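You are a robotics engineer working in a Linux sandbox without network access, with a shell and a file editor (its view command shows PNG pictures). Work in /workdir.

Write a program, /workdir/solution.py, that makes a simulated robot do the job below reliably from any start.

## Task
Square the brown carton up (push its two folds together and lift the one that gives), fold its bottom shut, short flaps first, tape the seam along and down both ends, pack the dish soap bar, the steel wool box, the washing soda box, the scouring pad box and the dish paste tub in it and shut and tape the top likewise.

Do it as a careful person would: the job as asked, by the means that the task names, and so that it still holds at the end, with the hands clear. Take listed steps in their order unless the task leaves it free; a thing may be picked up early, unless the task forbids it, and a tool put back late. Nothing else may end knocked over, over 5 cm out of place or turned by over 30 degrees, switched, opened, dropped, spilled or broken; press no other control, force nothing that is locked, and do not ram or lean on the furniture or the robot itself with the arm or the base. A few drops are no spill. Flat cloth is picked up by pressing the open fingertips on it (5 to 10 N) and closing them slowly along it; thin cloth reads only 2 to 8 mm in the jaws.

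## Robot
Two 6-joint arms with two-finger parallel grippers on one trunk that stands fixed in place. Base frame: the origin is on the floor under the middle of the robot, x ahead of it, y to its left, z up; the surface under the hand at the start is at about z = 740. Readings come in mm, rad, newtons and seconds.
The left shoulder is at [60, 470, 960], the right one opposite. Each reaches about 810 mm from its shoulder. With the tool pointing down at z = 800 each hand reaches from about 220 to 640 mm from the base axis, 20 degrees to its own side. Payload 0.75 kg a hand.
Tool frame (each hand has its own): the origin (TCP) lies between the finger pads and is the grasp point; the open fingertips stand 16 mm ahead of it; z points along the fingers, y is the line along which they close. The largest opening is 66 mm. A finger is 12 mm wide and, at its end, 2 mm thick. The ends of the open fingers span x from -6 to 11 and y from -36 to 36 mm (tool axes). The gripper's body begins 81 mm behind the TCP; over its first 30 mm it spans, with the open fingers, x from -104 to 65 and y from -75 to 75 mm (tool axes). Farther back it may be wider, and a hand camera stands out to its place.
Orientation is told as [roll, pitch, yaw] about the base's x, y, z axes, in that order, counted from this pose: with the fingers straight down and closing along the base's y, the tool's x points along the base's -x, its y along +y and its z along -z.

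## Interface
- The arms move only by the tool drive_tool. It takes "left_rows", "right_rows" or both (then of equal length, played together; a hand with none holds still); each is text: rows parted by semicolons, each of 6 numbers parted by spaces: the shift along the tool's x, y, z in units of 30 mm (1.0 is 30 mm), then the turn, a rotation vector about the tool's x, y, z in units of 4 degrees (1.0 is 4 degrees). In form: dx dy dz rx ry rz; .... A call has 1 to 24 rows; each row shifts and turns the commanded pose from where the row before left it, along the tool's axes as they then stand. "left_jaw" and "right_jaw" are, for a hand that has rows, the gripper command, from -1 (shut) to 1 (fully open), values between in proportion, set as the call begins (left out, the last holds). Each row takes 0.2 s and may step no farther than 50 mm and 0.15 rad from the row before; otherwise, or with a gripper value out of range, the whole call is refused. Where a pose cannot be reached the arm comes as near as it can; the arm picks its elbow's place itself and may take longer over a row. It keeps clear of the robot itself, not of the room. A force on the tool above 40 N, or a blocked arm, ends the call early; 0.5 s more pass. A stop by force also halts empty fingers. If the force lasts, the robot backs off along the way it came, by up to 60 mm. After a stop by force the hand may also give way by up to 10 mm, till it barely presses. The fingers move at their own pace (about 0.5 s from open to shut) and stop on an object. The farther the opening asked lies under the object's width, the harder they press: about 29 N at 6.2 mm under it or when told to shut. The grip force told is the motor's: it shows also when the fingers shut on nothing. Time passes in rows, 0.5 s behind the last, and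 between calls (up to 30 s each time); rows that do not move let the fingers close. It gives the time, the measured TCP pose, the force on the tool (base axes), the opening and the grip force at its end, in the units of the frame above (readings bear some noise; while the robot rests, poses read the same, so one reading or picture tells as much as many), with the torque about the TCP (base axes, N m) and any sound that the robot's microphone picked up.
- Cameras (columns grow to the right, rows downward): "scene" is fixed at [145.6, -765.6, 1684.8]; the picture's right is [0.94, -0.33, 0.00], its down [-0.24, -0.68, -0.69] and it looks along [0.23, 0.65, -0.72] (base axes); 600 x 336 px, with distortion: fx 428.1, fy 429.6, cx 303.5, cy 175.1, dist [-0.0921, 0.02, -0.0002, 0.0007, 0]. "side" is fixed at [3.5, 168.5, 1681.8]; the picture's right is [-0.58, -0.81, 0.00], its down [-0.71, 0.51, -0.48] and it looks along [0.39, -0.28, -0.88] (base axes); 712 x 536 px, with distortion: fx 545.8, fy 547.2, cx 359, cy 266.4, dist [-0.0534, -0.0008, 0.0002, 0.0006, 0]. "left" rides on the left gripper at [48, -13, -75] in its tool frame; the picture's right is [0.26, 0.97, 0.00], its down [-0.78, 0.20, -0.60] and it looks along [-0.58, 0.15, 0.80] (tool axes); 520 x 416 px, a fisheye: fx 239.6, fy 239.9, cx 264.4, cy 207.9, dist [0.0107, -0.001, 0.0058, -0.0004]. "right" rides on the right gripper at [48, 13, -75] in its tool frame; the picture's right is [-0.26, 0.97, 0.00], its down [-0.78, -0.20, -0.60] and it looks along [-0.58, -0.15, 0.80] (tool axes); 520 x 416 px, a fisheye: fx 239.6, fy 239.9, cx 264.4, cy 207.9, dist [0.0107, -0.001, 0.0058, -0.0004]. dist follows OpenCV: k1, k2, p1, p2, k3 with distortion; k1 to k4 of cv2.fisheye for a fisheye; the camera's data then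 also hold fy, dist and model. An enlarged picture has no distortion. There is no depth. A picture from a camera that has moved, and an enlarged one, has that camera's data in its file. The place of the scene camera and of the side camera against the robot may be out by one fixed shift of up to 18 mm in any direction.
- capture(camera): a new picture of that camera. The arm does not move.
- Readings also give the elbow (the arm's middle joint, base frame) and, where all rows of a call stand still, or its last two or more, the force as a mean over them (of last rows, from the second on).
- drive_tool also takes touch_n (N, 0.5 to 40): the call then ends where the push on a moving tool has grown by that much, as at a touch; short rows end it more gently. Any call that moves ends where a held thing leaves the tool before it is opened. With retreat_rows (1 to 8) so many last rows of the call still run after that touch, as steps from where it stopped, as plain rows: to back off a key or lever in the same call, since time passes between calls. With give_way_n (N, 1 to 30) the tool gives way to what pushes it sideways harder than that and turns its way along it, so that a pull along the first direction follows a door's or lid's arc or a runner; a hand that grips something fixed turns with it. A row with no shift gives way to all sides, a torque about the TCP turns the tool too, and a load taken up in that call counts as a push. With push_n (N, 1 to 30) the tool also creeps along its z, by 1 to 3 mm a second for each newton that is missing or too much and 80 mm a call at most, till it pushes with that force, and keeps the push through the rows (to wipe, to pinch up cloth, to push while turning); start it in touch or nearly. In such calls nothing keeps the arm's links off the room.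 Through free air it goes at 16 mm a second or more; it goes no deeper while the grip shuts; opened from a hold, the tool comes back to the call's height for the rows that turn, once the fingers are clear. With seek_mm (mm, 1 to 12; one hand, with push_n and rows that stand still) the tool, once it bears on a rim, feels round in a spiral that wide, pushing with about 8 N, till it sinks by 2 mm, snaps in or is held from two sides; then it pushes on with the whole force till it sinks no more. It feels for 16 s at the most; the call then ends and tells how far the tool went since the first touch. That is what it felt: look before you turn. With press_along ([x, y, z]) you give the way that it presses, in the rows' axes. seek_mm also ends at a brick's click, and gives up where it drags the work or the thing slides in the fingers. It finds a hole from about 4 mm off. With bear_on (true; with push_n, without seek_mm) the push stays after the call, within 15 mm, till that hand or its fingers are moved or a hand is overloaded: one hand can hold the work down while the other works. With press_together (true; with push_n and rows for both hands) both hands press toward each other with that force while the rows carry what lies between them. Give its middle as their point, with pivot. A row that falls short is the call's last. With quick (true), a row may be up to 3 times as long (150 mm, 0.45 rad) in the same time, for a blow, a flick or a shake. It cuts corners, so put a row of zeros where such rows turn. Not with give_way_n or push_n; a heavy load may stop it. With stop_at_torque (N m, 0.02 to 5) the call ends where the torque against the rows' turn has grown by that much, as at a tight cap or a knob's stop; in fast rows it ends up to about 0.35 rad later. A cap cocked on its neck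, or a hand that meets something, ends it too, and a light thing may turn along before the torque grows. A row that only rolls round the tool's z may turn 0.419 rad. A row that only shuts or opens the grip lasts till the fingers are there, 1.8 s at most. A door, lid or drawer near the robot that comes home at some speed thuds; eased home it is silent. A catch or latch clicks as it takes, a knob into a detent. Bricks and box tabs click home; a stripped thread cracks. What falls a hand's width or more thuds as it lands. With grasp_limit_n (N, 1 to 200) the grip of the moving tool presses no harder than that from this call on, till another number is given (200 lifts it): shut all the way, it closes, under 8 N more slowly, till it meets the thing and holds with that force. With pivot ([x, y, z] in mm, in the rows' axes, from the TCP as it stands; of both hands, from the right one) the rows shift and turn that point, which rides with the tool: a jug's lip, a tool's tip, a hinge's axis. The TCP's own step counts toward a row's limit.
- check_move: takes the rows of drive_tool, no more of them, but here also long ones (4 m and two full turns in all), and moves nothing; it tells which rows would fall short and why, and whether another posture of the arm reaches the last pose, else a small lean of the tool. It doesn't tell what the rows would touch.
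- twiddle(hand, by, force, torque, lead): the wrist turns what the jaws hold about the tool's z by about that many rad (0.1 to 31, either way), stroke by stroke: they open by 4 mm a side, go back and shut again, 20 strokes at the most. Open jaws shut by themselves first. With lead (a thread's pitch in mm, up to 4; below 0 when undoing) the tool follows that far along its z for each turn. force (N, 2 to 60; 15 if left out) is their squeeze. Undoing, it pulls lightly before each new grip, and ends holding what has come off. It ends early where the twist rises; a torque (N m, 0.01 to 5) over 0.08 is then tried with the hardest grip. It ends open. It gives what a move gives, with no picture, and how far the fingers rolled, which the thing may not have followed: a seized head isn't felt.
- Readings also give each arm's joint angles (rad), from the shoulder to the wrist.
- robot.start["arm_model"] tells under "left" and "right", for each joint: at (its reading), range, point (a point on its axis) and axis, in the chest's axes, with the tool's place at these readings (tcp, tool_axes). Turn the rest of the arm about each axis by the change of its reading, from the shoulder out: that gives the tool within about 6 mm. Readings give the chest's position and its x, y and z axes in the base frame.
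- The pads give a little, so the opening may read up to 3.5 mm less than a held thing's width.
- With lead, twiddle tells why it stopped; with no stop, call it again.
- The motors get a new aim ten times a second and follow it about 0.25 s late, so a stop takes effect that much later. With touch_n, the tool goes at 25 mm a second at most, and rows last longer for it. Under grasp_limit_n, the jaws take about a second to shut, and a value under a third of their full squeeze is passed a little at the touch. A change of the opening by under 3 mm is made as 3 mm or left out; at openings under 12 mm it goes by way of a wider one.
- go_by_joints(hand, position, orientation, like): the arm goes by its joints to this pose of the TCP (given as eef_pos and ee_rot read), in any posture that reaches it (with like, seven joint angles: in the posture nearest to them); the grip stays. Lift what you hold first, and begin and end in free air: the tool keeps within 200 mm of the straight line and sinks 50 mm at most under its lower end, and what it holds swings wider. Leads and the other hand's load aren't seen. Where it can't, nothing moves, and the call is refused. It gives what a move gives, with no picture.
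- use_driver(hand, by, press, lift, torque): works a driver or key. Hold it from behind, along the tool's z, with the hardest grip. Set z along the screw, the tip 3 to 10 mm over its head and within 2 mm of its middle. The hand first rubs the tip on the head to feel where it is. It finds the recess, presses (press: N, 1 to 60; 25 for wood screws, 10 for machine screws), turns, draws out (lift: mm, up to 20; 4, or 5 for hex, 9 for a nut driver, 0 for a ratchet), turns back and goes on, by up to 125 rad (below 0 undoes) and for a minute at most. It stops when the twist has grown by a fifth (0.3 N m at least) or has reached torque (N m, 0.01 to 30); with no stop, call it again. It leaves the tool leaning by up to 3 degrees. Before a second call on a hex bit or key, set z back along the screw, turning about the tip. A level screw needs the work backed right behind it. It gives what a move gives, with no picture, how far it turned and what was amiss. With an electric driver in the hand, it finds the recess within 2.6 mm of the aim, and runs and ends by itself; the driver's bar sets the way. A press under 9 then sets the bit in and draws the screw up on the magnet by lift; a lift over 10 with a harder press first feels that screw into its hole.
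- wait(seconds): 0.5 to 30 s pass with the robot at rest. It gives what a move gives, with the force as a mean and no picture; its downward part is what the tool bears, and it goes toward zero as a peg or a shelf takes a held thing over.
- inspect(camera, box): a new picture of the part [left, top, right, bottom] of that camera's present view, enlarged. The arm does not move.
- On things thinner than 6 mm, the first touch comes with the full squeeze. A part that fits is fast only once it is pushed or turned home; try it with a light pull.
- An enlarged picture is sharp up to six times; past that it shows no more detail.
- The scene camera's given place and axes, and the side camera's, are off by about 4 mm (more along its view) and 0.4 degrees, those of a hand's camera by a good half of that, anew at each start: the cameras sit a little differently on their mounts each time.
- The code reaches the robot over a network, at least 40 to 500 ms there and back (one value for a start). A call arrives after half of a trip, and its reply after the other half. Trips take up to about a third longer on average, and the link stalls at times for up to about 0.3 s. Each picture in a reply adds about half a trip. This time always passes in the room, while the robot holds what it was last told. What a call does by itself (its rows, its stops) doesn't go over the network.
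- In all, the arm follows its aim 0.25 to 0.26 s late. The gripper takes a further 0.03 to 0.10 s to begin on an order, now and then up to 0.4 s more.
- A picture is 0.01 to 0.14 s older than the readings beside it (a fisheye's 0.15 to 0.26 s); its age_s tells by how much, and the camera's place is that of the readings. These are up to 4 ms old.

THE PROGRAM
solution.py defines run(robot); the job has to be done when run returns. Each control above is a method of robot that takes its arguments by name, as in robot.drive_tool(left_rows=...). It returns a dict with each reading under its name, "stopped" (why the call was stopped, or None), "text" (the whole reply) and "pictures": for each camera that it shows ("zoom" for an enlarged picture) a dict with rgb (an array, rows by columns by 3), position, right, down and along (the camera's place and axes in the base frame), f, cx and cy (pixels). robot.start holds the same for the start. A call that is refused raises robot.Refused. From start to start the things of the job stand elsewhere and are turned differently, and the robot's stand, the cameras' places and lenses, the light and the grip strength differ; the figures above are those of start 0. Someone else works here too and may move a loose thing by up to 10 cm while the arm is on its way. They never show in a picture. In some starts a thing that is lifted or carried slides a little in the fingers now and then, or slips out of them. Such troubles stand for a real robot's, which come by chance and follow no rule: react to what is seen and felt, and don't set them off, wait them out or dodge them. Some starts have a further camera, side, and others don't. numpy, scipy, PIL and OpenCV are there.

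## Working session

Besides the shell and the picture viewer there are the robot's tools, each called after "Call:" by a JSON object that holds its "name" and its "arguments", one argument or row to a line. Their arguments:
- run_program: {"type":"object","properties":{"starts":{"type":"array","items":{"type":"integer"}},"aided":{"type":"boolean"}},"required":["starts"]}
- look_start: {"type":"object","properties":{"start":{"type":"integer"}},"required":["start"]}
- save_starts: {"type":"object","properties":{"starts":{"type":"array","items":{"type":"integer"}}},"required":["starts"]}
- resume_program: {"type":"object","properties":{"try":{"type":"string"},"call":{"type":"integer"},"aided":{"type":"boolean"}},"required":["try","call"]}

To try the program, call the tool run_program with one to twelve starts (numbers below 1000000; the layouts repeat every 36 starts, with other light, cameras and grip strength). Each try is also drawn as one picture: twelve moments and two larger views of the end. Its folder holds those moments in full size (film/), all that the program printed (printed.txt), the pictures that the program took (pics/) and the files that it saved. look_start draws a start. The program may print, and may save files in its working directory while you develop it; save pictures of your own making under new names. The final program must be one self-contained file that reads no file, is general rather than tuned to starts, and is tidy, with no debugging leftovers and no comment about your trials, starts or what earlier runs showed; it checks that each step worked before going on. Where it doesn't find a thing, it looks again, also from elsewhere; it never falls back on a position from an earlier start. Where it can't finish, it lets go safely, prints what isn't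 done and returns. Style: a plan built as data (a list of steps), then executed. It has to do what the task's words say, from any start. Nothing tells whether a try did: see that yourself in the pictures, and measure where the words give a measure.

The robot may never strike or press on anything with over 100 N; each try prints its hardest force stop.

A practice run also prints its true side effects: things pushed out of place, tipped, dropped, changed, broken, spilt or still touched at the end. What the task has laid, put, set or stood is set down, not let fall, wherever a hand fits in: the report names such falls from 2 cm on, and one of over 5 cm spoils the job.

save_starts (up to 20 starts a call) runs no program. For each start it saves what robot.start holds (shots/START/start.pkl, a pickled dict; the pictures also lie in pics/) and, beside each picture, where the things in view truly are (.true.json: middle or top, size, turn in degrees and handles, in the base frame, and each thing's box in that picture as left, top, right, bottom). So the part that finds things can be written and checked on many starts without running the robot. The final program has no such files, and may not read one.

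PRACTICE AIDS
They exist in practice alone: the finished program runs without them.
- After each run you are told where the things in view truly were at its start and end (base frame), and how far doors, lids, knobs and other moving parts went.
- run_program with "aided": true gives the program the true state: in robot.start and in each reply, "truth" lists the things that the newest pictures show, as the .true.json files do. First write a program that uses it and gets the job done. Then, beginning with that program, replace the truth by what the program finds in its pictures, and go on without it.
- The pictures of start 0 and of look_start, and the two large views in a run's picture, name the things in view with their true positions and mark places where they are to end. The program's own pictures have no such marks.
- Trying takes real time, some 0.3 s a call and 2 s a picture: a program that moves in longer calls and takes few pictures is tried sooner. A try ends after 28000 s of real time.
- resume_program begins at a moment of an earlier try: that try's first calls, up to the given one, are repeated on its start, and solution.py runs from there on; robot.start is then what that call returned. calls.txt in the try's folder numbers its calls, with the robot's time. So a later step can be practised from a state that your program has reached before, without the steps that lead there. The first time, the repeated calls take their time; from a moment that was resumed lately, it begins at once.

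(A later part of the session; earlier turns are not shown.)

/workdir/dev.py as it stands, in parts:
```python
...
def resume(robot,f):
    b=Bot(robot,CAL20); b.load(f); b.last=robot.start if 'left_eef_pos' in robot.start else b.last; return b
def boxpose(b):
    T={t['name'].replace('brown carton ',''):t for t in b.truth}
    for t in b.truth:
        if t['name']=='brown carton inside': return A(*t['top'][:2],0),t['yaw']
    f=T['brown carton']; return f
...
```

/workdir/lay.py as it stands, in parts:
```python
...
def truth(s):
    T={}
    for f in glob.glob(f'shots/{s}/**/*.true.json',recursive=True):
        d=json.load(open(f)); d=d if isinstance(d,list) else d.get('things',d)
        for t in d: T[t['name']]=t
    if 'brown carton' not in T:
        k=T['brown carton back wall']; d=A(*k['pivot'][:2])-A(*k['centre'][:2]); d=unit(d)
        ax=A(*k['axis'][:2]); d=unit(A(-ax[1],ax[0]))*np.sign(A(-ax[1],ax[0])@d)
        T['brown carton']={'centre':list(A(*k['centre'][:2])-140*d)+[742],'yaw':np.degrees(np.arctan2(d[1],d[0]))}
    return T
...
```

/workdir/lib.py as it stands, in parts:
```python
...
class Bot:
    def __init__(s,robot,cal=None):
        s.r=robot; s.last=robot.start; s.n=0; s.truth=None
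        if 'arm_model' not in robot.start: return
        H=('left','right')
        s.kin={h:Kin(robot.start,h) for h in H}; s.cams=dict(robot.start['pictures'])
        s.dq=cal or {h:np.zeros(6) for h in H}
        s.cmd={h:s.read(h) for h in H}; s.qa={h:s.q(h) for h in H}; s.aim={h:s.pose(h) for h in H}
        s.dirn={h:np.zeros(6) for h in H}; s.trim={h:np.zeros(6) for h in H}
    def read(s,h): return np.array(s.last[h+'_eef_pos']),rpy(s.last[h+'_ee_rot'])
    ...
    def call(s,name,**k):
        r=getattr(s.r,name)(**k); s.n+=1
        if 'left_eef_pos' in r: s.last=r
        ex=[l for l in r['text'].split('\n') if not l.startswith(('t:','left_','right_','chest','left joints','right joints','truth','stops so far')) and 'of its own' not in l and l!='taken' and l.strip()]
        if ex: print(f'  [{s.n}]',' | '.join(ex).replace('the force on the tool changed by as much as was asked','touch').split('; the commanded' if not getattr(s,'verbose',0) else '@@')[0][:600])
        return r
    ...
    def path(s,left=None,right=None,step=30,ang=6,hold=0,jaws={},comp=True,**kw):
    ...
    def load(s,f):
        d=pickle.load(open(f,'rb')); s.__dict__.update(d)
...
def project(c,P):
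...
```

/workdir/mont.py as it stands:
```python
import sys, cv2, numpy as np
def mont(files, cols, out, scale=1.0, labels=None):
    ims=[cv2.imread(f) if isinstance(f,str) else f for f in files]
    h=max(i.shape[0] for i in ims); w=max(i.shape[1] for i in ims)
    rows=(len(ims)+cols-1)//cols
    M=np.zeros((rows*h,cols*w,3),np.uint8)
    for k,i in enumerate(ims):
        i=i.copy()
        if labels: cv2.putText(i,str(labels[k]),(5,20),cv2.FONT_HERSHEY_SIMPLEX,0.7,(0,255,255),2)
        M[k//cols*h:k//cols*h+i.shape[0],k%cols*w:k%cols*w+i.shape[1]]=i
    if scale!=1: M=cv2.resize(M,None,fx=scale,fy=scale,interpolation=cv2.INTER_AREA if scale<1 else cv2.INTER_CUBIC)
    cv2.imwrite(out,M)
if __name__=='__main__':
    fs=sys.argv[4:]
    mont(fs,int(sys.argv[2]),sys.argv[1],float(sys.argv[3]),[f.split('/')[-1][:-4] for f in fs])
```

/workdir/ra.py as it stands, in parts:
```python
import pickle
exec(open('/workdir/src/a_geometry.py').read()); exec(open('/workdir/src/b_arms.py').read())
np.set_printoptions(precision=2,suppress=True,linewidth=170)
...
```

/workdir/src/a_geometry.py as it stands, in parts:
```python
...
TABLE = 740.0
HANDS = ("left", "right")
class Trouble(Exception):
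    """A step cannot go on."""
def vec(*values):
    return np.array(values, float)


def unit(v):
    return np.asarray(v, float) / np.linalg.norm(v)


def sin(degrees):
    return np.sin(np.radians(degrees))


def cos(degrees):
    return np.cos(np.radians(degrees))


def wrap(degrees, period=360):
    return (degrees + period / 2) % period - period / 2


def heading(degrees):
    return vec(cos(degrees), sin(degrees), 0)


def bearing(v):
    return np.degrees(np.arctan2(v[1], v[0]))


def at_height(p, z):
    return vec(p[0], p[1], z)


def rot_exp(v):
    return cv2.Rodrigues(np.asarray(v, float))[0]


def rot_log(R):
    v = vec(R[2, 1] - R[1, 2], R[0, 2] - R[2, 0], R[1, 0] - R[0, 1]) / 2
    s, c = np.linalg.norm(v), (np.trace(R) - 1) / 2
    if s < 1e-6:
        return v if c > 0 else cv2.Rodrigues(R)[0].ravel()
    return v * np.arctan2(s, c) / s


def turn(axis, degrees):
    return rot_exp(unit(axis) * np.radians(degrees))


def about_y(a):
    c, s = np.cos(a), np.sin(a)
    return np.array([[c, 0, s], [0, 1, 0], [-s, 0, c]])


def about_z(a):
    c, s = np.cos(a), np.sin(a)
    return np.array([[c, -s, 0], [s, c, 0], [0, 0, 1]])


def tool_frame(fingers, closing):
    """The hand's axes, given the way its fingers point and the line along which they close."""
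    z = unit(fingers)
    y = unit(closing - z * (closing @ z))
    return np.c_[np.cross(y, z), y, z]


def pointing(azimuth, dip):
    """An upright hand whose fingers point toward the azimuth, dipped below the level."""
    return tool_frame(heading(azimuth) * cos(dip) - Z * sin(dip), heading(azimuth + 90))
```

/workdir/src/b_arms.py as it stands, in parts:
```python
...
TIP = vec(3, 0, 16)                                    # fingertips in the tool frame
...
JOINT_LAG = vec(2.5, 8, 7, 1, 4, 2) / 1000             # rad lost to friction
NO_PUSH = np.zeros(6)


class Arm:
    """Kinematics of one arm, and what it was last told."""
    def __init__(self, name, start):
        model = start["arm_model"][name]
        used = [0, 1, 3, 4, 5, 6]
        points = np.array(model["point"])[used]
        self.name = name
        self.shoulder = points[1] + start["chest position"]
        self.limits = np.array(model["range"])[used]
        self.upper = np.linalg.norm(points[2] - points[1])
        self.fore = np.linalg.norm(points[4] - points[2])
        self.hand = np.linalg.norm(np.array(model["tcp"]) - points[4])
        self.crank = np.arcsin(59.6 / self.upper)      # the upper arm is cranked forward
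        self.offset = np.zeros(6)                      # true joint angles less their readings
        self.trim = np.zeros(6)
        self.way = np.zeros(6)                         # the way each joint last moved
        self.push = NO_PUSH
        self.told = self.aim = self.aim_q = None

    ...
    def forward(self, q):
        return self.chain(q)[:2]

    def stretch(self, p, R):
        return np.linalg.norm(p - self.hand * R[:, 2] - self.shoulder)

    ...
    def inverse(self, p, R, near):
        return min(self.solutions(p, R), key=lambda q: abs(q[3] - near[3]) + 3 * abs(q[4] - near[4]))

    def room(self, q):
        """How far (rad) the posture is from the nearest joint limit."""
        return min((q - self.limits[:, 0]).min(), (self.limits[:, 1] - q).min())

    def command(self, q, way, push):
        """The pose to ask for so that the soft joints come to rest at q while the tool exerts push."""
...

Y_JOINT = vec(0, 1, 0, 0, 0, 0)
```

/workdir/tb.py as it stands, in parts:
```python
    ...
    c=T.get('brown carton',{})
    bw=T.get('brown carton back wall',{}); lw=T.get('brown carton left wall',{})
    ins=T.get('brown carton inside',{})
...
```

View /workdir/v/m.png

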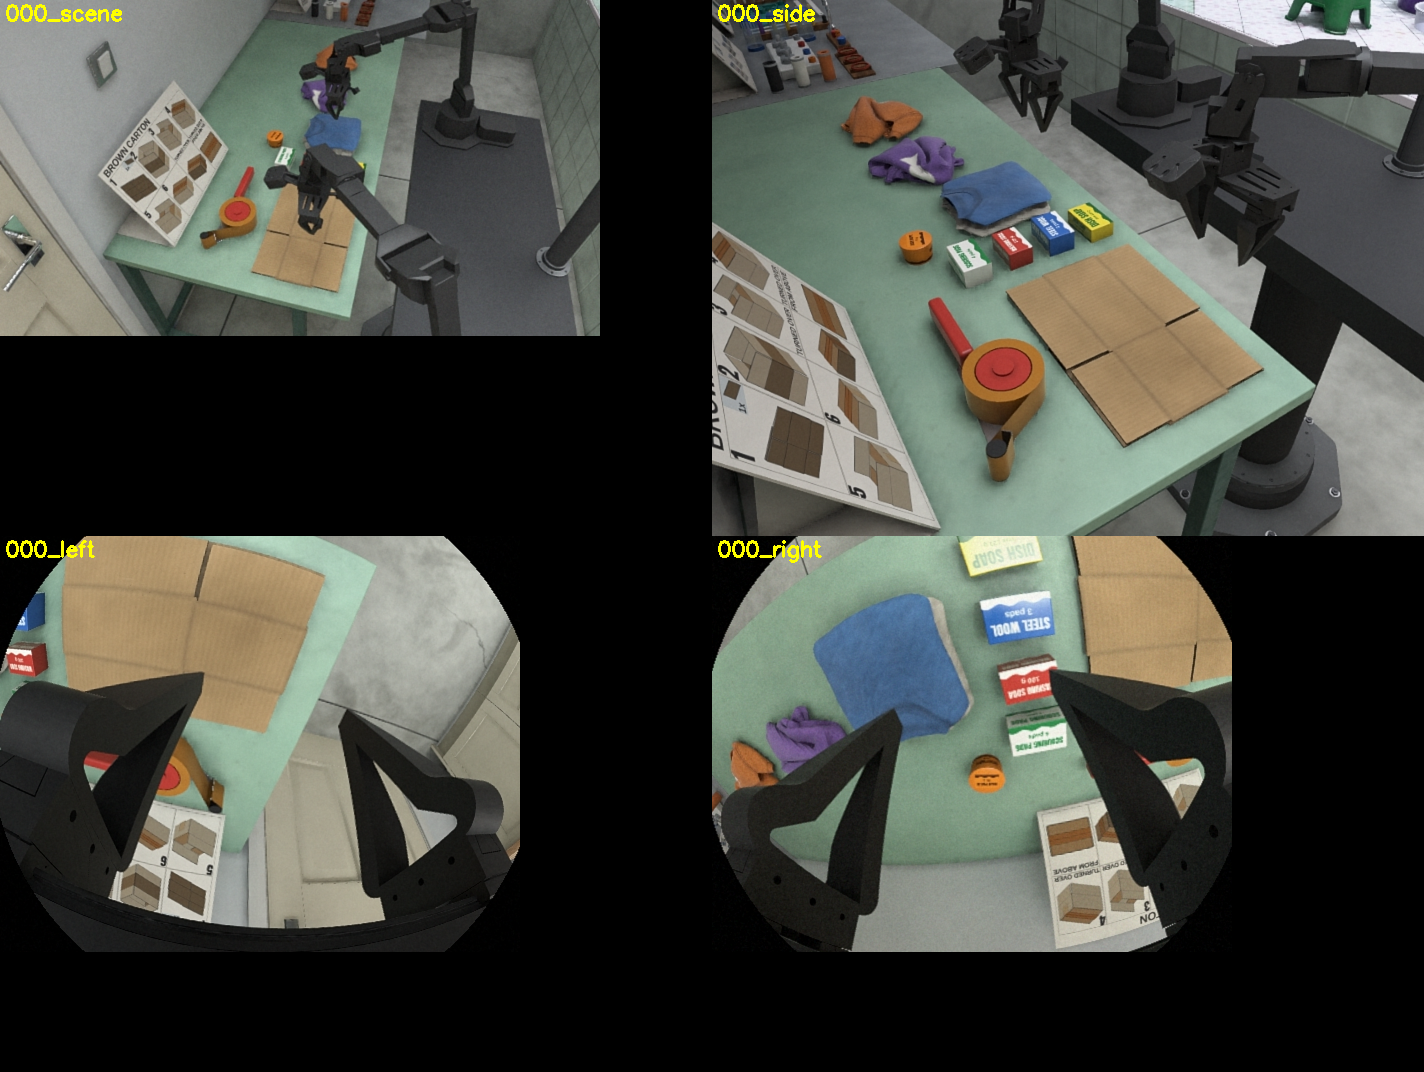

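View /workdir/runs/045_start20/film.png

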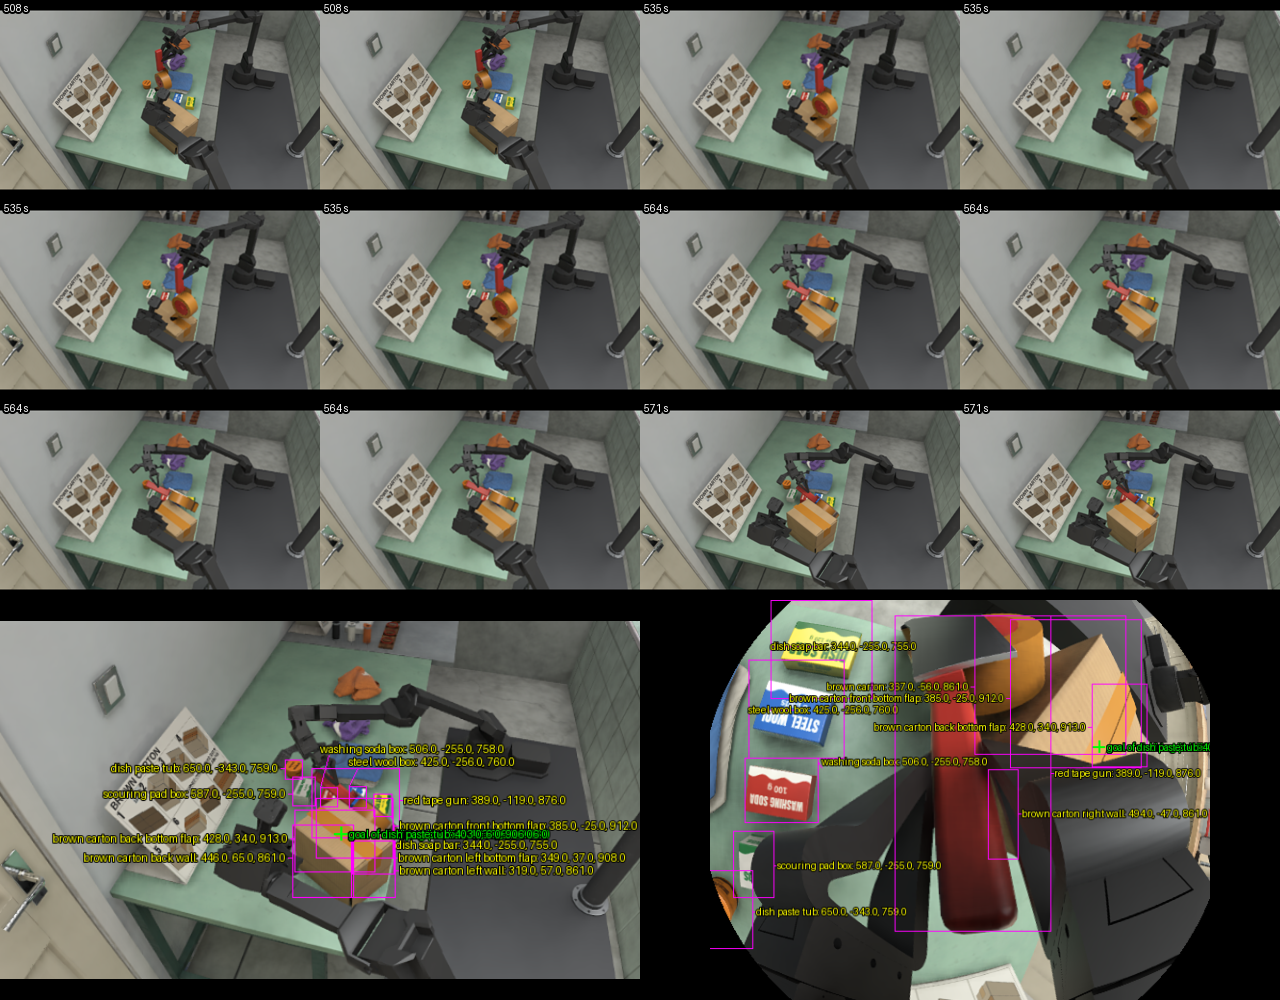

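```bash
cd /workdir
python3 - <<'E'
import re
s=open('/workdir/src/b_arms.py').read()
s=s.replace("\n\nY_JOINT = vec(0, 1, 0, 0, 0, 0)\n","")
s=s.replace("NO_PUSH = np.zeros(6)\n","SHOULDER_LIFT = vec(0, 1, 0, 0, 0, 0)                  # the joint that carries the arm's weight\nNO_PUSH = np.zeros(6)\n").replace("Y_JOINT","SHOULDER_LIFT")
open('/workdir/src/b_arms.py','w').write(s)
E
cat >> src/a_geometry.py <<'E'


class Spot:
    """A place on the table with a heading; s runs along the heading and t to its left."""

    def __init__(self, centre, yaw):
        self.centre, self.yaw = at_height(centre, 0), yaw
        self.along, self.across = heading(yaw), heading(yaw + 90)

    def at(self, s, t, z):
        return self.centre + s * self.along + t * self.across + z * Z

    def toward(self, other, share):
        return Spot(self.centre + share * (other.centre - self.centre), self.yaw + share * wrap(other.yaw - self.yaw))

    def near(self, other, mm, degrees):
        return np.linalg.norm(self.centre - other.centre) < mm and abs(wrap(self.yaw - other.yaw)) < degrees
E
cat > src/c_rig.py <<'E'


def way(place, R, force=(0, 0, 0), point=TIP, moment=(0, 0, 0)):
    """A waypoint that brings a point of the tool to the place, where it exerts the force."""
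    lever = R @ point
    return place - lever, R, np.r_[force, moment + np.cross(lever, force) / 1000]


def shifted(waypoint, shift):
    return waypoint[0] + shift, waypoint[1], waypoint[2]


class Rig:
    """Both arms, driven through waypoints in true coordinates."""

    def __init__(self, robot):
        self.robot, self.now = robot, robot.start
        self.arms = {hand: Arm(hand, robot.start) for hand in HANDS}
        self.sounds = ""
        for hand in HANDS:
            self.take_over(hand)

    def call(self, name, **arguments):
        reply = getattr(self.robot, name)(**arguments)
        if "left_eef_pos" in reply:
            self.now = reply
        self.sounds += " ".join(line for line in reply["text"].split("\n") if "heard" in line)
        return reply

    def reading(self, hand):
        roll, pitch, yaw = self.now[hand + "_ee_rot"]
        R = about_z(yaw) @ about_y(pitch) @ rot_exp(X * roll) @ HAND_DOWN
        return vec(*self.now[hand + "_eef_pos"]), R

    def motor_angles(self, hand):
        return self.arms[hand].inverse(*self.reading(hand), np.delete(self.now[hand + "_joint angles"], 2))

    def angles(self, hand):
        return self.motor_angles(hand) + self.arms[hand].offset

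    def pose(self, hand):
        return self.arms[hand].forward(self.angles(hand))

    def tip(self, hand, point=TIP):
        p, R = self.pose(hand)
        return p + R @ point

    def force(self, hand):
        return vec(*self.now[hand + "_force"])

    def opening(self, hand):
        return self.now[hand + "_grip_width"]

    def aim(self, hand):
        return (*self.arms[hand].aim, self.arms[hand].push)

    def take_over(self, hand):
        """Go on from the measured pose, which is what the robot is holding."""
        arm = self.arms[hand]
        arm.told, arm.aim_q, arm.aim = self.reading(hand), self.angles(hand), self.pose(hand)
        arm.way, arm.push = np.zeros(6), NO_PUSH

    def legs(self, hand, goal, start, q):
        """A function from 0..1 to the waypoints between start and goal, and the degrees that the tool turns."""
        arm = self.arms[hand]
        spin = rot_log(start[1].T @ goal[1])
        degrees = np.degrees(np.linalg.norm(spin))
        attitude = lambda share: start[1] @ rot_exp(spin * share)
        if degrees > 40:
            change = arm.inverse(goal[0], goal[1], WRIST_BENT) - q
            attitude = lambda share: arm.forward(q + change * share)[1] if share < 1 else goal[1]
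            marks = [attitude(share) for share in np.linspace(0, 1, 9)]
            degrees = 8 * max(np.degrees(np.linalg.norm(rot_log(a.T @ b))) for a, b in zip(marks, marks[1:]))
        return lambda share: (start[0] + (goal[0] - start[0]) * share, attitude(share),
                              start[2] + (goal[2] - start[2]) * share), degrees

    def move(self, left=(), right=(), step=30, spin=7, hold=0, jaws=None, **options):
        """Run the hands through their waypoints together. Tells whether they went all the way."""
        routes = {hand: route for hand, route in zip(HANDS, (left, right)) if len(route)}
        rows = {hand: [(self.aim(hand), self.arms[hand].aim_q, self.arms[hand].way)] for hand in routes}
        for index in range(max(map(len, routes.values()))):
            count, legs = 1, {}
            for hand, route in routes.items():
                goal, (start, q, _) = route[min(index, len(route) - 1)], rows[hand][-1]
                legs[hand], degrees = self.legs(hand, goal, start, q)
                needs = (np.linalg.norm(goal[0] - start[0]) / step, degrees / spin,
                         np.linalg.norm(goal[2][:3] - start[2][:3]) / 4)
                count = max(count, int(np.ceil(max(needs) - 1e-6)))
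            for hand in routes:
                for k in range(1, count + 1):
                    waypoint, (_, before, trend) = legs[hand](k / count), rows[hand][-1]
                    q = self.arms[hand].inverse(waypoint[0], waypoint[1], before)
                    rows[hand].append((waypoint, q, np.clip(trend + (q - before) / 0.005, -1, 1)))
        return self.play({hand: found[1:] + found[-1:] * hold for hand, found in rows.items()}, jaws or {}, options)

    def play(self, rows, jaws, options):
        total = len(next(iter(rows.values())))
        for part in np.array_split(np.arange(total), -(-total // 24)):
            arguments = dict(options)
            for hand in rows:
                arm, words = self.arms[hand], []
                for index in part:
                    (place, attitude, arm.push), arm.aim_q, arm.way = rows[hand][index]
                    arm.aim = place, attitude
                    (p, R), (goal_p, goal_R) = arm.told, arm.command(arm.aim_q, arm.way, arm.push)
                    shift, spin = capped(R.T @ (goal_p - p), 49), capped(rot_log(R.T @ goal_R), 0.148)
                    words.append(" ".join(f"{x:.5f}" for x in np.r_[shift / 30, np.degrees(spin) / 4]))
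                    arm.told = p + R @ shift, R @ rot_exp(spin)
                arguments[hand + "_rows"] = ";".join(words)
                if hand in jaws:
                    arguments[hand + "_jaw"] = float(np.clip(jaws[hand] / 33 - 1, -1, 1))
            reply = self.call("drive_tool", **arguments)
            if reply["stopped"] or "out of reach" in reply["text"]:
                self.regain(rows, reply)
                return False
        return True

    def regain(self, hands, reply):
        """After a call that ended early, make the robot hold a pose that is known."""
        if "now the measured one" in reply["text"]:
            for hand in HANDS:
                self.take_over(hand)
            return
        for hand in hands:
            self.take_over(hand)
            try:
                self.call("go_by_joints", hand=hand, position=list(self.now[hand + "_eef_pos"]),
                          orientation=list(self.now[hand + "_ee_rot"]), like=list(self.now[hand + "_joint angles"]))
            except self.robot.Refused:
                pass

    def go(self, hand, *route, jaw=None, **options):
        return self.move(**{hand: route}, jaws=None if jaw is None else {hand: jaw}, **options)

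    def shift(self, hand, by, **options):
        return self.go(hand, shifted(self.aim(hand), by), **options)

    def grip(self, hand, width, **options):
        return self.go(hand, self.aim(hand), jaw=width, hold=2, **options)

    def settle(self, *hands, within=1.5):
        """Work off what friction and sag have left of the way, in free air."""
        for _ in range(3):
            rows = {}
            for hand in hands:
                arm = self.arms[hand]
                if np.linalg.norm(self.pose(hand)[0] - arm.aim[0]) > within:
                    error = arm.aim_q - self.angles(hand)
                    large = abs(error) > 0.0015
                    arm.trim = np.clip(arm.trim + error * large * np.where(error * arm.way > 0, 1, 0.5), -0.04, 0.04)
                    rows[hand] = [(self.aim(hand), arm.aim_q, np.where(large, np.sign(error), arm.way))] * 2
            if not rows:
                return
            self.play(rows, {}, {})

    def wait(self, seconds):
        self.call("wait", seconds=seconds)
E
python3 - <<'E'
s=open('/workdir/src/b_arms.py').read()
s=s.replace("NO_PUSH = np.zeros(6)\n","NO_PUSH = np.zeros(6)\nHAND_DOWN = np.diag([-1.0, 1, -1])\nWRIST_BENT = vec(0, 0, 0, 0, 1, 0)                     # picks the usual one of the two wrist postures\n")
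open('/workdir/src/b_arms.py','w').write(s)
s=open('/workdir/src/a_geometry.py').read()
s=s.replace("def sin(degrees)","def capped(v, length):\n    return v * min(1, length / (np.linalg.norm(v) + 1e-9))\n\n\ndef sin(degrees)")
open('/workdir/src/a_geometry.py','w').write(s)
E
cat > src/m_job.py <<'E'


# ---------------------------------------------------------------- the job

HALF_LENGTH, HALF_WIDTH = 103.5, 73.5                  # of the squared carton, outside
PLUS_EDGE, MINUS_EDGE = vec(9, 0, 16), vec(-3, 0, 16)  # the two corners of a fingertip
SIDES = {"left": 1, "right": -1}
PARKED = {hand: way(vec(300, 340 * side, 1010), pointing(-30 * side, 70)) for hand, side in SIDES.items()}


class Job:
    def __init__(self, robot):
        self.rig = Rig(robot)
        self.eyes = Eyes(self.rig)
        self.box = self.station = None

    def both(self, stages, **options):
        """Run both hands through stages, each a function from a hand's side (1 left, -1 right) to its waypoint."""
        return self.rig.move(**{hand: [stage(side) for stage in stages] for hand, side in SIDES.items()}, **options)

    def park(self, *hands):
        self.rig.move(**{hand: [PARKED[hand]] for hand in hands or HANDS})

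    def survey(self):
        self.park()
        self.eyes.survey()
        self.box = self.eyes.flat_carton()
        self.station = vec(385, np.clip(self.eyes.goods_edge() + 175, 10, 110), 0)

    def line_up(self):
        """Slide the flat carton, under two fingertips, to where both hands can get at its folds."""
        goal = Spot(vec(self.station[0], self.eyes.table_left - 202), 90)
        for _ in range(4):
            if self.box.near(goal, 8, 3):
                return
            start = self.box

            def press(share, z, newtons=0):
                spot = start.toward(goal, share)
                slide = 3 * unit(goal.centre - start.centre) * (0 < share) * (0 < newtons)
                return lambda side: way(spot.at(side * 95, 0, z), pointing(-50 * side, 62), slide - newtons * Z)

            self.both([press(0, 900), press(0, 775)], jaws={"left": 0, "right": 0})
            self.both([press(0, 752), press(0, 748, 8)], step=10, hold=1)
            self.both([press(share, 748, 8) for share in np.linspace(0.1, 1, 6)], step=10, hold=2)
            self.both([press(1, 760), press(1, 900)], step=20)
            self.park()
            self.box = self.eyes.flat_carton(goal)
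        raise Trouble("the flat carton could not be lined up")

    def square_up(self):
        """Push the folds together, lift the one that gives, and bend the creases past square so that they stay."""
        rig, flat = self.rig, self.box

        def leaning(degrees):
            return tool_frame(flat.along * sin(degrees) - Z * cos(degrees), flat.across)

        def left(s, lift=0, lean=22):
            return way(flat.at(s, 0, TABLE + 12 * sin(lean) - 3 + lift), leaning(-lean), point=PLUS_EDGE)

        def right(s, lift=0):
            return way(flat.at(s, 0, TABLE + 12 * sin(26) - 3 + lift), leaning(26), point=MINUS_EDGE)

        def raised(angle, down):
            """Both hands with the short walls at that angle, while the carton slides to the right."""
            s = 167 - 60 * min(1, (angle - 15) / 70)
            foot = flat.at(s, 0, TABLE + 3.5)
            corner = flat.at(s - 200 - 142 * cos(angle), 0, TABLE + 3.5 + 142 * sin(angle))
            bite = np.interp(angle, [15, 45, 90], [12, 8, 5])
            return (left(s - bite, 0, np.interp(angle, [35, 75], [22, 42])),
                    way(corner + bite * unit(foot - corner) - down * Z, leaning(np.interp(angle, [35, 90], [26, 35])),
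                        point=MINUS_EDGE))

        def on_top(angle, down):
            return way(flat.at(-47 - 140 * cos(angle), 0, TABLE + 7 + 140 * sin(angle) - down), leaning(-28),
                       point=MINUS_EDGE)

        rig.move([left(180, 160), left(180, 60)], [right(-178, 160), right(-178, 60)], jaws={"left": 50, "right": 50})
        rig.move([left(180)], [right(-178)], step=10, hold=1)
        rig.move([left(160)], [right(-163)], step=5, hold=1)
        rig.move([left(156), left(153)], [right(-159, 20), right(-154, 32)], step=5, hold=1)
        self.note("opened")
        stages = [raised(angle, np.interp(angle, [70, 88], [0, 18])) for angle in (20, 28, 36, 44, 52, 60, 68, 76, 82, 88)]
        rig.move(*zip(*stages), step=8)
        rig.go("right", raised(90, 30)[1], step=8)
        self.note("up")
        foot = rig.aim("left")
        rig.go("left", shifted(foot, 40 * flat.along + 15 * Z), shifted(foot, 150 * flat.along + 100 * Z), step=15)
        rig.go("left", way(flat.at(240, 0, 960), leaning(-28)), on_top(96, -60), on_top(96, -10))
        rig.go("left", on_top(96, 22), step=8)
        corner = raised(94, 0)[1]
        rig.go("right", shifted(corner, -12 * Z), shifted(corner, 25 * Z - 15 * flat.along), step=8)
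        rig.go("right", shifted(corner, 110 * Z - 160 * flat.along))
        self.note("handed over")
        rig.go("left", *[on_top(*stage) for stage in ((100, 22), (110, 20), (116, 18), (124, 14), (132, 11), (138, 10))], step=6)
        self.note("over")
        rig.wait(12)
        rig.go("left", *[on_top(*stage) for stage in ((130, 4), (120, 2), (110, 0), (100, -4), (90, -10), (90, -30))], step=8)
        rig.go("left", on_top(70, -110))
        self.park()
        self.box = self.eyes.tube(Spot(flat.at(5, 0, 0), flat.yaw))

    def carry(self, grasp, tilts, degrees, height):
        """Squeeze the carton by its end walls, roll it about its length and set it down at the station.

        grasp is (t, z) of the fingertips; tilts are the hands' slopes before and after; height is theirs after."""
        rig, start, goal = self.rig, self.box, Spot(self.station, 90)
        upside_down = degrees < 0

        def holding(roll, shift, z, gap, newtons=0):
            spot = start.toward(goal, shift)
            rolled = turn(spot.along, degrees * roll)
            middle = spot.at(grasp[0] * (1 - shift), 0, 0) * 0 + spot.at(0, grasp[0] * (1 - shift), z)
            tilt = tilts[0] + (tilts[1] - tilts[0]) * roll

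            def stage(side):
                R = rolled @ pointing(spot.yaw + 180 * (side > 0), tilt) @ about_z(np.pi * upside_down)
                return way(middle + side * (HALF_LENGTH + gap + 6 * abs(sin(tilt))) * spot.along, R, -side * newtons * spot.along)
            return stage

        self.both([holding(0, 0, 960, 70), holding(0, 0, grasp[1] + 20, 30)], jaws={"left": 44, "right": 44})
        self.both([holding(0, 0, grasp[1], 10)], step=15)
        rig.settle(*HANDS)
        self.both([holding(0, 0, grasp[1], -2), holding(0, 0, grasp[1], -2, 9)], step=4, hold=2)
        self.note("squeezed")
        self.both([holding(0, 0.3, 910, -2, 9)], step=12)
        self.note("lifted")
        self.both([holding(roll, 0.3 + 0.7 * roll, 910, -2, 9) for roll in np.linspace(0.1, 1, 10)], step=12, spin=5)
        self.note("rolled")
        self.both([holding(1, 1, height - 3, -2, 9)], step=8, hold=2)
        self.note("down")
        self.both([holding(1, 1, height, 0), holding(1, 1, height + 3, 25)], step=6)
        self.both([holding(1, 1, height + 30, 50), holding(1, 1, 1000, 90)])
        self.park()
        self.box = self.eyes.standing(goal)

    def stand_bottom_up(self):
        self.carry((12, 813.5), (35, 0), 90, 872.5)

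    def note(self, tag):
        pass


PLAN = [
    ("look the table over", Job.survey),
    ("line the flat carton up", Job.line_up),
    ("square the carton up", Job.square_up),
    ("stand it bottom up", Job.stand_bottom_up),
]
E
cat > devtail.py <<'E'


# ================================================================ DEV TAIL
import pickle, json, glob, traceback
np.set_printoptions(precision=1, suppress=True, linewidth=200)
import sys; sys.path.insert(0, '/workdir')
CAL20 = {'left': np.radians([-.9, .5, -.5, 2.2, -.3, -3.4]), 'right': np.radians([.3, .1, 0, -.5, -.3, .2])}
_call = Rig.call
def call(s, name, **k):
    try:
        r = _call(s, name, **k)
    except s.robot.Refused as e:
        print('  REFUSED', name, e); raise
    s.n = getattr(s, 'n', 0) + 1
    if r.get('truth'): s.truth = r['truth']
    ex = [l for l in r['text'].split('\n') if not l.startswith(('t:', 'left_', 'right_', 'chest', 'left joints', 'right joints', 'truth', 'stops so far')) and 'of its own' not in l and l != 'taken' and l.strip()]
    if ex: print(f'  [{s.n}]', ' | '.join(ex)[:400])
    return r
Rig.call = call
_play = Rig.play
def play(s, rows, jaws, options):
    for h, rs in rows.items():
        a = s.arms[h]; Q = np.array([a.aim_q] + [r[1] for r in rs]); far = max(a.stretch(*r[0][:2]) for r in rs); room = min(a.room(q) for q in Q[1:]); m = abs(Q[1:, 4]).min(); dq = abs(np.diff(Q, axis=0)).max()
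        if far > 585 or room < 0.03 or m < 0.15 or dq > 0.45: print(f'  IKWARN #{getattr(s,"n",0)+1} {h} far {far:.0f} room {room:.2f} q4 {m:.2f} dq {dq:.2f}', np.round(min(Q[1:], key=a.room), 2).tolist())
    return _play(s, rows, jaws, options)
Rig.play = play
def _proj(c, P):
    import lib; return lib.project(c, P)
def zoomat(rig, cam, P, size, name=None):
    c = rig.cams[cam]; uv = _proj(c, np.array([P]))[0]; d = (np.array(P) - c['position']) @ c['along']; H, W = c['rgb'].shape[:2]
    w = min(W, max(size * c['f'] / d, W / 6)); h = w * H / W; x = np.clip(uv[0] - w / 2, 0, W - w); y = np.clip(uv[1] - h / 2, 0, H - h)
    r = rig.call('inspect', camera=cam, box=[int(v) for v in (x, y, x + w, y + h)]); cv2.imwrite(f'{rig.n:03d}_{name or cam}.png', r['pictures']['zoom']['rgb'][:, :, ::-1])
    return {t['name'].replace('brown carton ', ''): t for t in r.get('truth') or []}
def angles_of(T):
    nm = lambda n: ''.join({'left': 'L', 'right': 'R', 'front': 'F', 'back': 'K', 'top': 't', 'bottom': 'b', 'wall': 'w', 'flap': ''}[w] for w in n.split())
    return ' '.join(f"{nm(n)}={t['now']:.0f}" for n, t in sorted(T.items(), key=lambda x: x[0].split()[-2:][0] * ('flap' in x[0]) + x[0]) if 'now' in t and (abs(t['now']) > 2.5))
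def true_box(T):
    c = lambda n: np.array(T[n]['centre']) if n in T else None
    F, K, L, R = c('brown carton'), c('back wall'), c('left wall'), c('right wall')
    if L is not None and R is not None: mid = (L + R) / 2
    elif F is not None and K is not None: mid = (F + K) / 2
    else: return None
    yaw = T['brown carton']['yaw'] if 'brown carton' in T else bearing(L - R)
    return mid, (yaw - 30) % 180 + 30
def note(job, tag, size=560, at=None, cam=None):
    rig = job.rig
    if not NOTES: return
    T = zoomat(rig, cam or DEVCAM, job.box.at(0, 0, 850) if at is None else at, size, 'n_' + tag.replace(' ', '_')); b = true_box(T)
    print(f'#{rig.n} {tag}:', *[f"{h[0]}{rig.tip(h)} d{rig.pose(h)[0]-rig.arms[h].aim[0]} F{rig.force(h).round()}" for h in HANDS if np.linalg.norm(rig.arms[h].aim[0] - PARKED[h][0]) > 1], angles_of(T), *([f'box{b[0]} {b[1]:.0f} tilt{T.get("brown carton",{}).get("tilt")}'] if b else []))
    return T
Job.note = note
exec(open('/workdir/truth_eyes.py').read())
def dump(job, index):
    rig = job.rig
    pickle.dump(dict(index=index, job={k: v for k, v in job.__dict__.items() if k not in ('rig', 'eyes')}, rig={k: v for k, v in rig.__dict__.items() if k not in ('robot',)},
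                     eyes={k: v for k, v in job.eyes.__dict__.items() if k != 'rig'}), open(f'state_{rig.n}.pkl', 'wb'))
class _U(pickle.Unpickler):
    def find_class(s, m, n): return globals()[n] if n in globals() and isinstance(globals()[n], type) and not m.startswith('numpy') else super().find_class(m, n)
import types
_m = types.ModuleType('devsol'); sys.modules['devsol'] = _m
for _n, _c in list(globals().items()):
    if isinstance(_c, type) and _c.__module__ == Rig.__module__ and _c is not Rig: _c.__module__ = 'devsol'; setattr(_m, _n, _c)
def run(robot):
    first = 0
    if RESUME:
        st = _U(open(RESUME, 'rb')).load(); first = st['index']
        job = Job.__new__(Job); job.rig = Rig.__new__(Rig); job.eyes = Eyes.__new__(Eyes)
        job.__dict__.update(st['job']); job.rig.__dict__.update(st['rig']); job.eyes.__dict__.update(st['eyes']); job.rig.robot = robot; job.eyes.rig = job.rig
        if 'left_eef_pos' in robot.start: job.rig.now = robot.start
    else:
        job = Job(robot); job.rig.n = 0; job.rig.cams = dict(robot.start['pictures'])
    if FIRST is not None: first = FIRST
    if EXTRA: return exec(open(EXTRA).read(), dict(globals(), job=job, rig=job.rig))
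    for index, (label, action, *arguments) in enumerate(PLAN):
        if index < first: continue
        if index > UNTIL: break
        try:
            action(job, *arguments)
        except Trouble as e:
            print('TROUBLE in', label, ':', e); break
        dump(job, index + 1); print(f'== {index} {label} done at call {job.rig.n} t={job.rig.now["t"]:.0f}')
E
cat > truth_eyes.py <<'E'
class TruthEyes:
    def __init__(s, rig): s.rig = rig
    def survey(s):
        for h in HANDS:
            a = s.rig.arms[h]; a.offset = CAL20[h]; a.aim_q = a.aim_q + a.offset; a.aim = a.forward(a.aim_q)
        s.table_left, s.table_near = 225, 270
    def goods_edge(s): return -215
    def parts(s, P, size=600):
        T = zoomat(s.rig, 'side', P, size)
        if true_box(T) is None or 'brown carton' not in T: T.update(zoomat(s.rig, 'scene', P, size))
        return T
    def flat_carton(s, guess=None):
        t = s.parts(vec(420, 0, 745))['brown carton']; yaw = t['yaw'] + 180; sp = Spot(vec(*t['centre']) - 70 * heading(yaw), yaw); print('   flat', sp.centre, sp.yaw); return sp
    def tube(s, guess):
        T = s.parts(guess.at(0, 0, 830)); c, yaw = true_box(T); print('   box', c, yaw, 'tilt', T['brown carton']['tilt'], angles_of(T)); return Spot(c, yaw)
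    standing = tube
if TRUTH: Eyes = TruthEyes
E
cat > build.py <<'E'
import sys,glob,argparse
ap=argparse.ArgumentParser(); ap.add_argument('mode',nargs='?',default='dev'); ap.add_argument('-r'); ap.add_argument('-u',type=int,default=99); ap.add_argument('-f',type=int); ap.add_argument('-t',action='store_true'); ap.add_argument('-q',action='store_true'); ap.add_argument('-x'); ap.add_argument('-c',default='side')
a=ap.parse_args()
s=''.join(open(f).read() for f in sorted(glob.glob('/workdir/src/*.py')))
if a.mode=='dev':
    r=None
    if a.r: t,c=a.r.split(':'); r=glob.glob(f'/workdir/runs/{t}*/state_{c}.pkl')[0]
    s+=f'\nRESUME={r!r}; UNTIL={a.u}; FIRST={a.f}; TRUTH={a.t}; NOTES={not a.q}; EXTRA={a.x!r}; DEVCAM={a.c!r}\n'+open('/workdir/devtail.py').read()
else:
    import re
    s=re.sub(r'\n *self\.note\(.*\)(?=\n)','',s); s=re.sub(r'\n    def note\(self.*\n        pass\n','',s)
open('/workdir/solution.py','w').write(s); compile(s,'solution.py','exec'); print(len(s.split('\n')),'lines')
E
python3 build.py -t
```

```text
573 lines
```

Call:
{"name": "run_program", "arguments": {
  "starts": [20],
  "aided": true
}}

```text
start 20: the program ran to its end; ended at 103 s after 44 calls; force stops 0; side effects: none; picture: runs/046_start20/film.png
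truly, at the start (base frame, mm): brown carton middle [441.0, 70.0, 742.0], turned -90.0 degrees; dish soap bar middle [344.0, -255.0, 755.0], turned -88.0 degrees; brown carton inside top [396.0, 70.0, 813.0], turned -90.0 degrees; steel wool box middle [425.0, -255.0, 760.0], turned -92.0 degrees; washing soda box middle [506.0, -255.0, 758.0], turned -89.0 degrees; scouring pad box middle [587.0, -255.0, 759.0], turned -91.0 degrees; dish paste tub middle [650.0, -343.0, 759.0], turned -104.0 degrees; brown carton left wall middle [441.0, 100.0, 748.0], turned to 2.0 degrees (shut 90.0, open 0.0); brown carton left bottom flap middle [359.0, 100.0, 748.0], turned to 0.0 degrees (shut 90.0, open 0.0); folded blue t-shirt middle [461.0, -424.0, 770.0], turned -89.0 degrees; brown carton front bottom flap middle [355.0, 70.0, 742.0], turned to 0.0 degrees (shut 90.0, open 0.0); folded cream t-shirt middle [467.0, -419.0, 750.0], turned -91.0 degrees; brown carton left top flap middle [523.0, 100.0, 748.0], turned to 0.0 degrees (shut 90.0, open 0.0); brown carton front top flap middle [527.0, 70.0, 742.0], turned to 0.0 degrees (shut 90.0, open 0.0); brown carton back wall middle [441.0, -70.0, 751.0], turned to 178.0 degrees (shut 90.0, open 0.0); brown carton back bottom flap middle [355.0, -70.0, 751.0], turned to 0.0 degrees (shut 90.0, open 0.0)
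truly, at the end (base frame, mm): brown carton middle [392.0, 124.0, 742.0], turned -92.0 degrees; dish soap bar middle [344.0, -255.0, 755.0], turned -88.0 degrees; brown carton inside top [348.0, 126.0, 813.0], turned -92.0 degrees; steel wool box middle [425.0, -255.0, 760.0], turned -92.0 degrees; washing soda box middle [506.0, -255.0, 758.0], turned -89.0 degrees; scouring pad box middle [587.0, -255.0, 759.0], turned -91.0 degrees; dish paste tub middle [650.0, -343.0, 759.0], turned -104.0 degrees; brown carton left bottom flap middle [313.0, 199.0, 808.0], turned to -0.0 degrees (shut 90.0, open 0.0); brown carton left wall middle [395.0, 196.0, 808.0], turned to 64.5 degrees (shut 90.0, open 0.0); brown carton back bottom flap middle [304.0, 67.0, 872.0], turned to 0.0 degrees (shut 90.0, open 0.0); folded blue t-shirt middle [461.0, -424.0, 770.0], turned -89.0 degrees; brown carton left top flap middle [477.0, 193.0, 808.0], turned to -0.0 degrees (shut 90.0, open 0.0); brown carton back wall middle [390.0, 64.0, 872.0], turned to 115.5 degrees (shut 90.0, open 0.0); folded cream t-shirt middle [467.0, -419.0, 750.0], turned -91.0 degrees; brown carton front bottom flap middle [306.0, 127.0, 742.0], turned to 0.2 degrees (shut 90.0, open 0.0); brown carton back top flap middle [477.0, 61.0, 872.0], turned to 0.0 degrees (shut 90.0, open 0.0)
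truly, parts that move: brown carton left wall turns from 90 (shut) to 0 (open) degrees: 2 at the start, 2 to 135 on the way, 64.5 at the end; brown carton left bottom flap turns from 90 (shut) to 0 (open) degrees: 0 at the start, 0 to 0 on the way, -0 at the end; brown carton front bottom flap turns from 90 (shut) to 0 (open) degrees: 0 at the start, 0 to 0.2 on the way, 0.2 at the end; brown carton left top flap turns from 90 (shut) to 0 (open) degrees: 0 at the start, 0 to 0 on the way, -0 at the end; brown carton front top flap turns from 90 (shut) to 0 (open) degrees: 0 at the start, 0 to 0.2 on the way, 0.2 at the end; brown carton back wall turns from 90 (shut) to 0 (open) degrees: 178 at the start, 45 to 178 on the way, 115.5 at the end; brown carton back bottom flap turns from 90 (shut) to 0 (open) degrees: 0 at the start, 0 to 0 on the way, 0 at the end; brown carton right bottom flap turns from 90 (shut) to 0 (open) degrees: -0 at the start, -0 to -0 on the way, 0 at the end
   flat [441.   0.   0.] 90.0
== 0 look the table over done at call 2 t=2
  IKWARN #5 left far 432 room 0.57 q4 0.13 dq 0.03 [-0.76, 0.65, 1.75, -0.21, 0.26, 0.3]
  IKWARN #6 left far 403 room 0.68 q4 0.14 dq 0.06 [-0.81, 0.54, 1.98, -0.2, 0.14, 0.25]
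   flat [386.8  21.    0. ] 89.0
== 1 line the flat carton up done at call 8 t=18
#13 opened: l[395.4 192.9 742.3] d[ 5.7 13.3  3.1] F[-12.  25.  14.] r[ 389.6 -154.9  763.4] d[  5.6 -16.1  -8.1] F[  0. -16.  -5.] Kw=170 Lw=10 Rw=10 box[390.   18.5 756. ] 89 tilt0
#16 up: l[395.1 134.2 744.2] d[6.3 6.9 3.2] F[-3. 11.  7.] r[390.9 -63.  880.6] d[ 5.2  9.2 31.1] F[-6. -4. 22.] Kw=82 Lw=98 Rw=98 box[390.5  35.5 816.5] 89 tilt2
#22 handed over: l[386.6 -23.  890.6] d[ 0.2 -5.8 23.1] F[ 1. -0. 16.] r[ 380.7 -222.1  989.3] d[-1.8  0.8  0.6] F[ 6.  3. -0.] Kw=85 Lw=95 Rw=95 box[390.5  34.  813.5] 89 tilt0
#24 over: l[388.2  66.2 849.6] d[ 0.3 -6.1 15.8] F[ 6. -8.  7.] r[ 379.7 -224.2  989.5] d[-2.8 -1.3  0.8] F[ 5.  2. -1.] Kw=45 Lw=135 Rw=135 box[391.5  78.5 793. ] 88 tilt0
  IKWARN #27 left far 595 room 0.42 q4 1.10 dq 0.26 [-0.94, 0.81, 0.58, -0.29, 1.37, -2.49]
   box [390.5  29.  814. ] 88.0 tilt 0 Kw=88 Lw=92 Rw=92
== 2 square the carton up done at call 29 t=76
#34 squeezed: l[383.9 136.3 813.7] d[1.7 2.  0.2] F[-4. 16.  2.] r[377.8 -78.1 810.4] d[ 2.7 -2.6 -3. ] F[ -5. -17.   3.] Kw=89 Lw=91 Rw=91 box[391.   28.5 814. ] 88 tilt0
#36 lifted: l[379.3 122.6 912.9] d[-3.7 -5.7  2.8] F[-0. -0. -5.] r[373.1 -72.8 909.3] d[-4.6  8.4 -0.8] F[-0.  2. -5.] Kw=103 Lw=77 Rw=77 box[392.5  54.  811.5] 89 tilt0
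#38 rolled: l[379.6 104.9 910.8] d[-5.1 -6.7  0.9] F[ 6. -2. -5.] r[378.7 -85.9 907.3] d[-6.1  5.7 -2.7] F[ 5.  1. -7.] Kw=110 Lw=70 Rw=70 box[390.5  47.  809.5] 90 tilt0
#40 down: l[379.1 101.3 874.7] d[ -5.5 -10.3   5.1] F[-3.  0.  4.] r[378.9 -84.8 870.9] d[-5.9  6.7  1.4] F[-4. -3.  4.] Kw=134 Lw=46 Rw=46 box[389.5  58.5 793.5] 89 tilt0
   box [391.  94. 807.] 88.0 tilt 0 Kw=116 Lw=64
== 3 stand it bottom up done at call 44 t=103
```

```bash
cd /workdir; ls runs/046_start20 runs/046_start20/film; cat runs/046_start20/calls.txt | sed -n 30,40p | cut -c1-200; python3 mont.py v/m.png 2 0.9 runs/046_start20/034* runs/046_start20/036* runs/046_start20/038* runs/046_start20/040*
```

```text
runs/046_start20:
002_side.png
008_side.png
013_n_opened.png
016_n_up.png
022_n_handed_over.png
024_n_over.png
029_side.png
034_n_squeezed.png
036_n_lifted.png
038_n_rolled.png
040_n_down.png
044_side.png
calls.txt
film
film.png
pics
printed.txt
solution.py
state_2.pkl
state_29.pkl
state_44.pkl
state_8.pkl

runs/046_start20/film:
00_0s.png
01_7s.png
02_18s.png
03_23s.png
04_35s.png
05_43s.png
06_65s.png
07_71s.png
08_82s.png
09_88s.png
10_103s.png
11_103s.png
30 80.8 s drive_tool
31 82.0 s drive_tool
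32 83.0 s drive_tool
33 85.2 s drive_tool
34 85.3 s inspect
35 87.9 s drive_tool
36 87.9 s inspect
37 92.7 s drive_tool
38 92.7 s inspect
39 95.0 s drive_tool
40 95.1 s inspect
```

View /workdir/v/m.png

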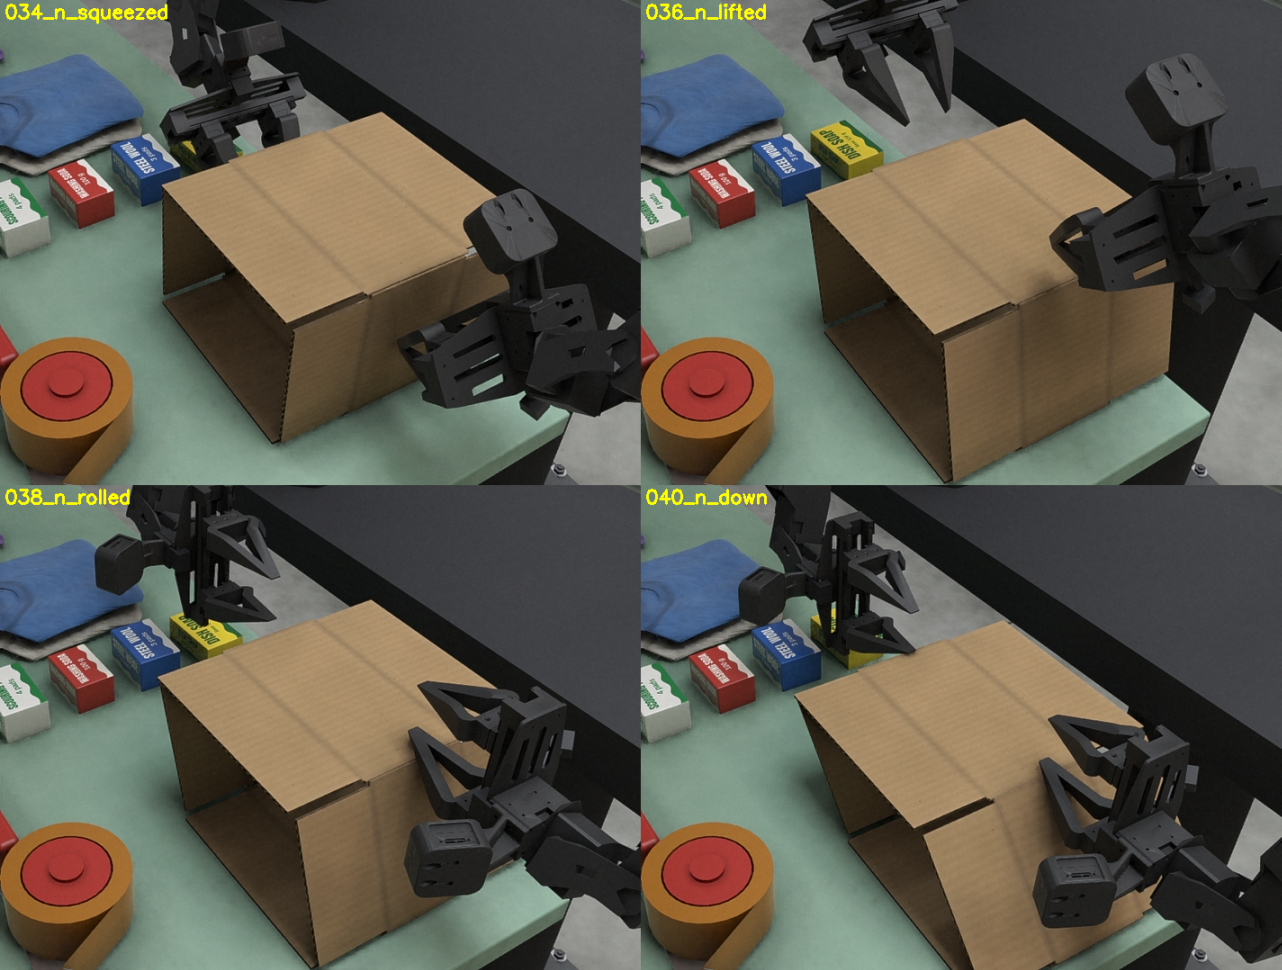

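```bash
cd /workdir; cat > x.py <<'E'
b=job.box
def H(z,gap,N=0,tilt=35):
    return lambda side: way(b.at(side*(HALF_LENGTH+gap+6*sin(tilt)),12,z),pointing(b.yaw+180*(side>0),tilt),-side*N*b.along)
job.both([H(960,70),H(835,30)],jaws={'left':44,'right':44}); job.both([H(813,10)],step=15); rig.settle(*HANDS)
job.both([H(813,-2),H(813,-2,9)],step=4,hold=2); job.note('sq')
for z in (820,830,845,860):
    job.both([H(z,-2,9)],step=4,hold=1); job.note(f'z{z}')
E
python3 build.py -t -r 046:29 -x /workdir/x.py
```

```text
573 lines
```

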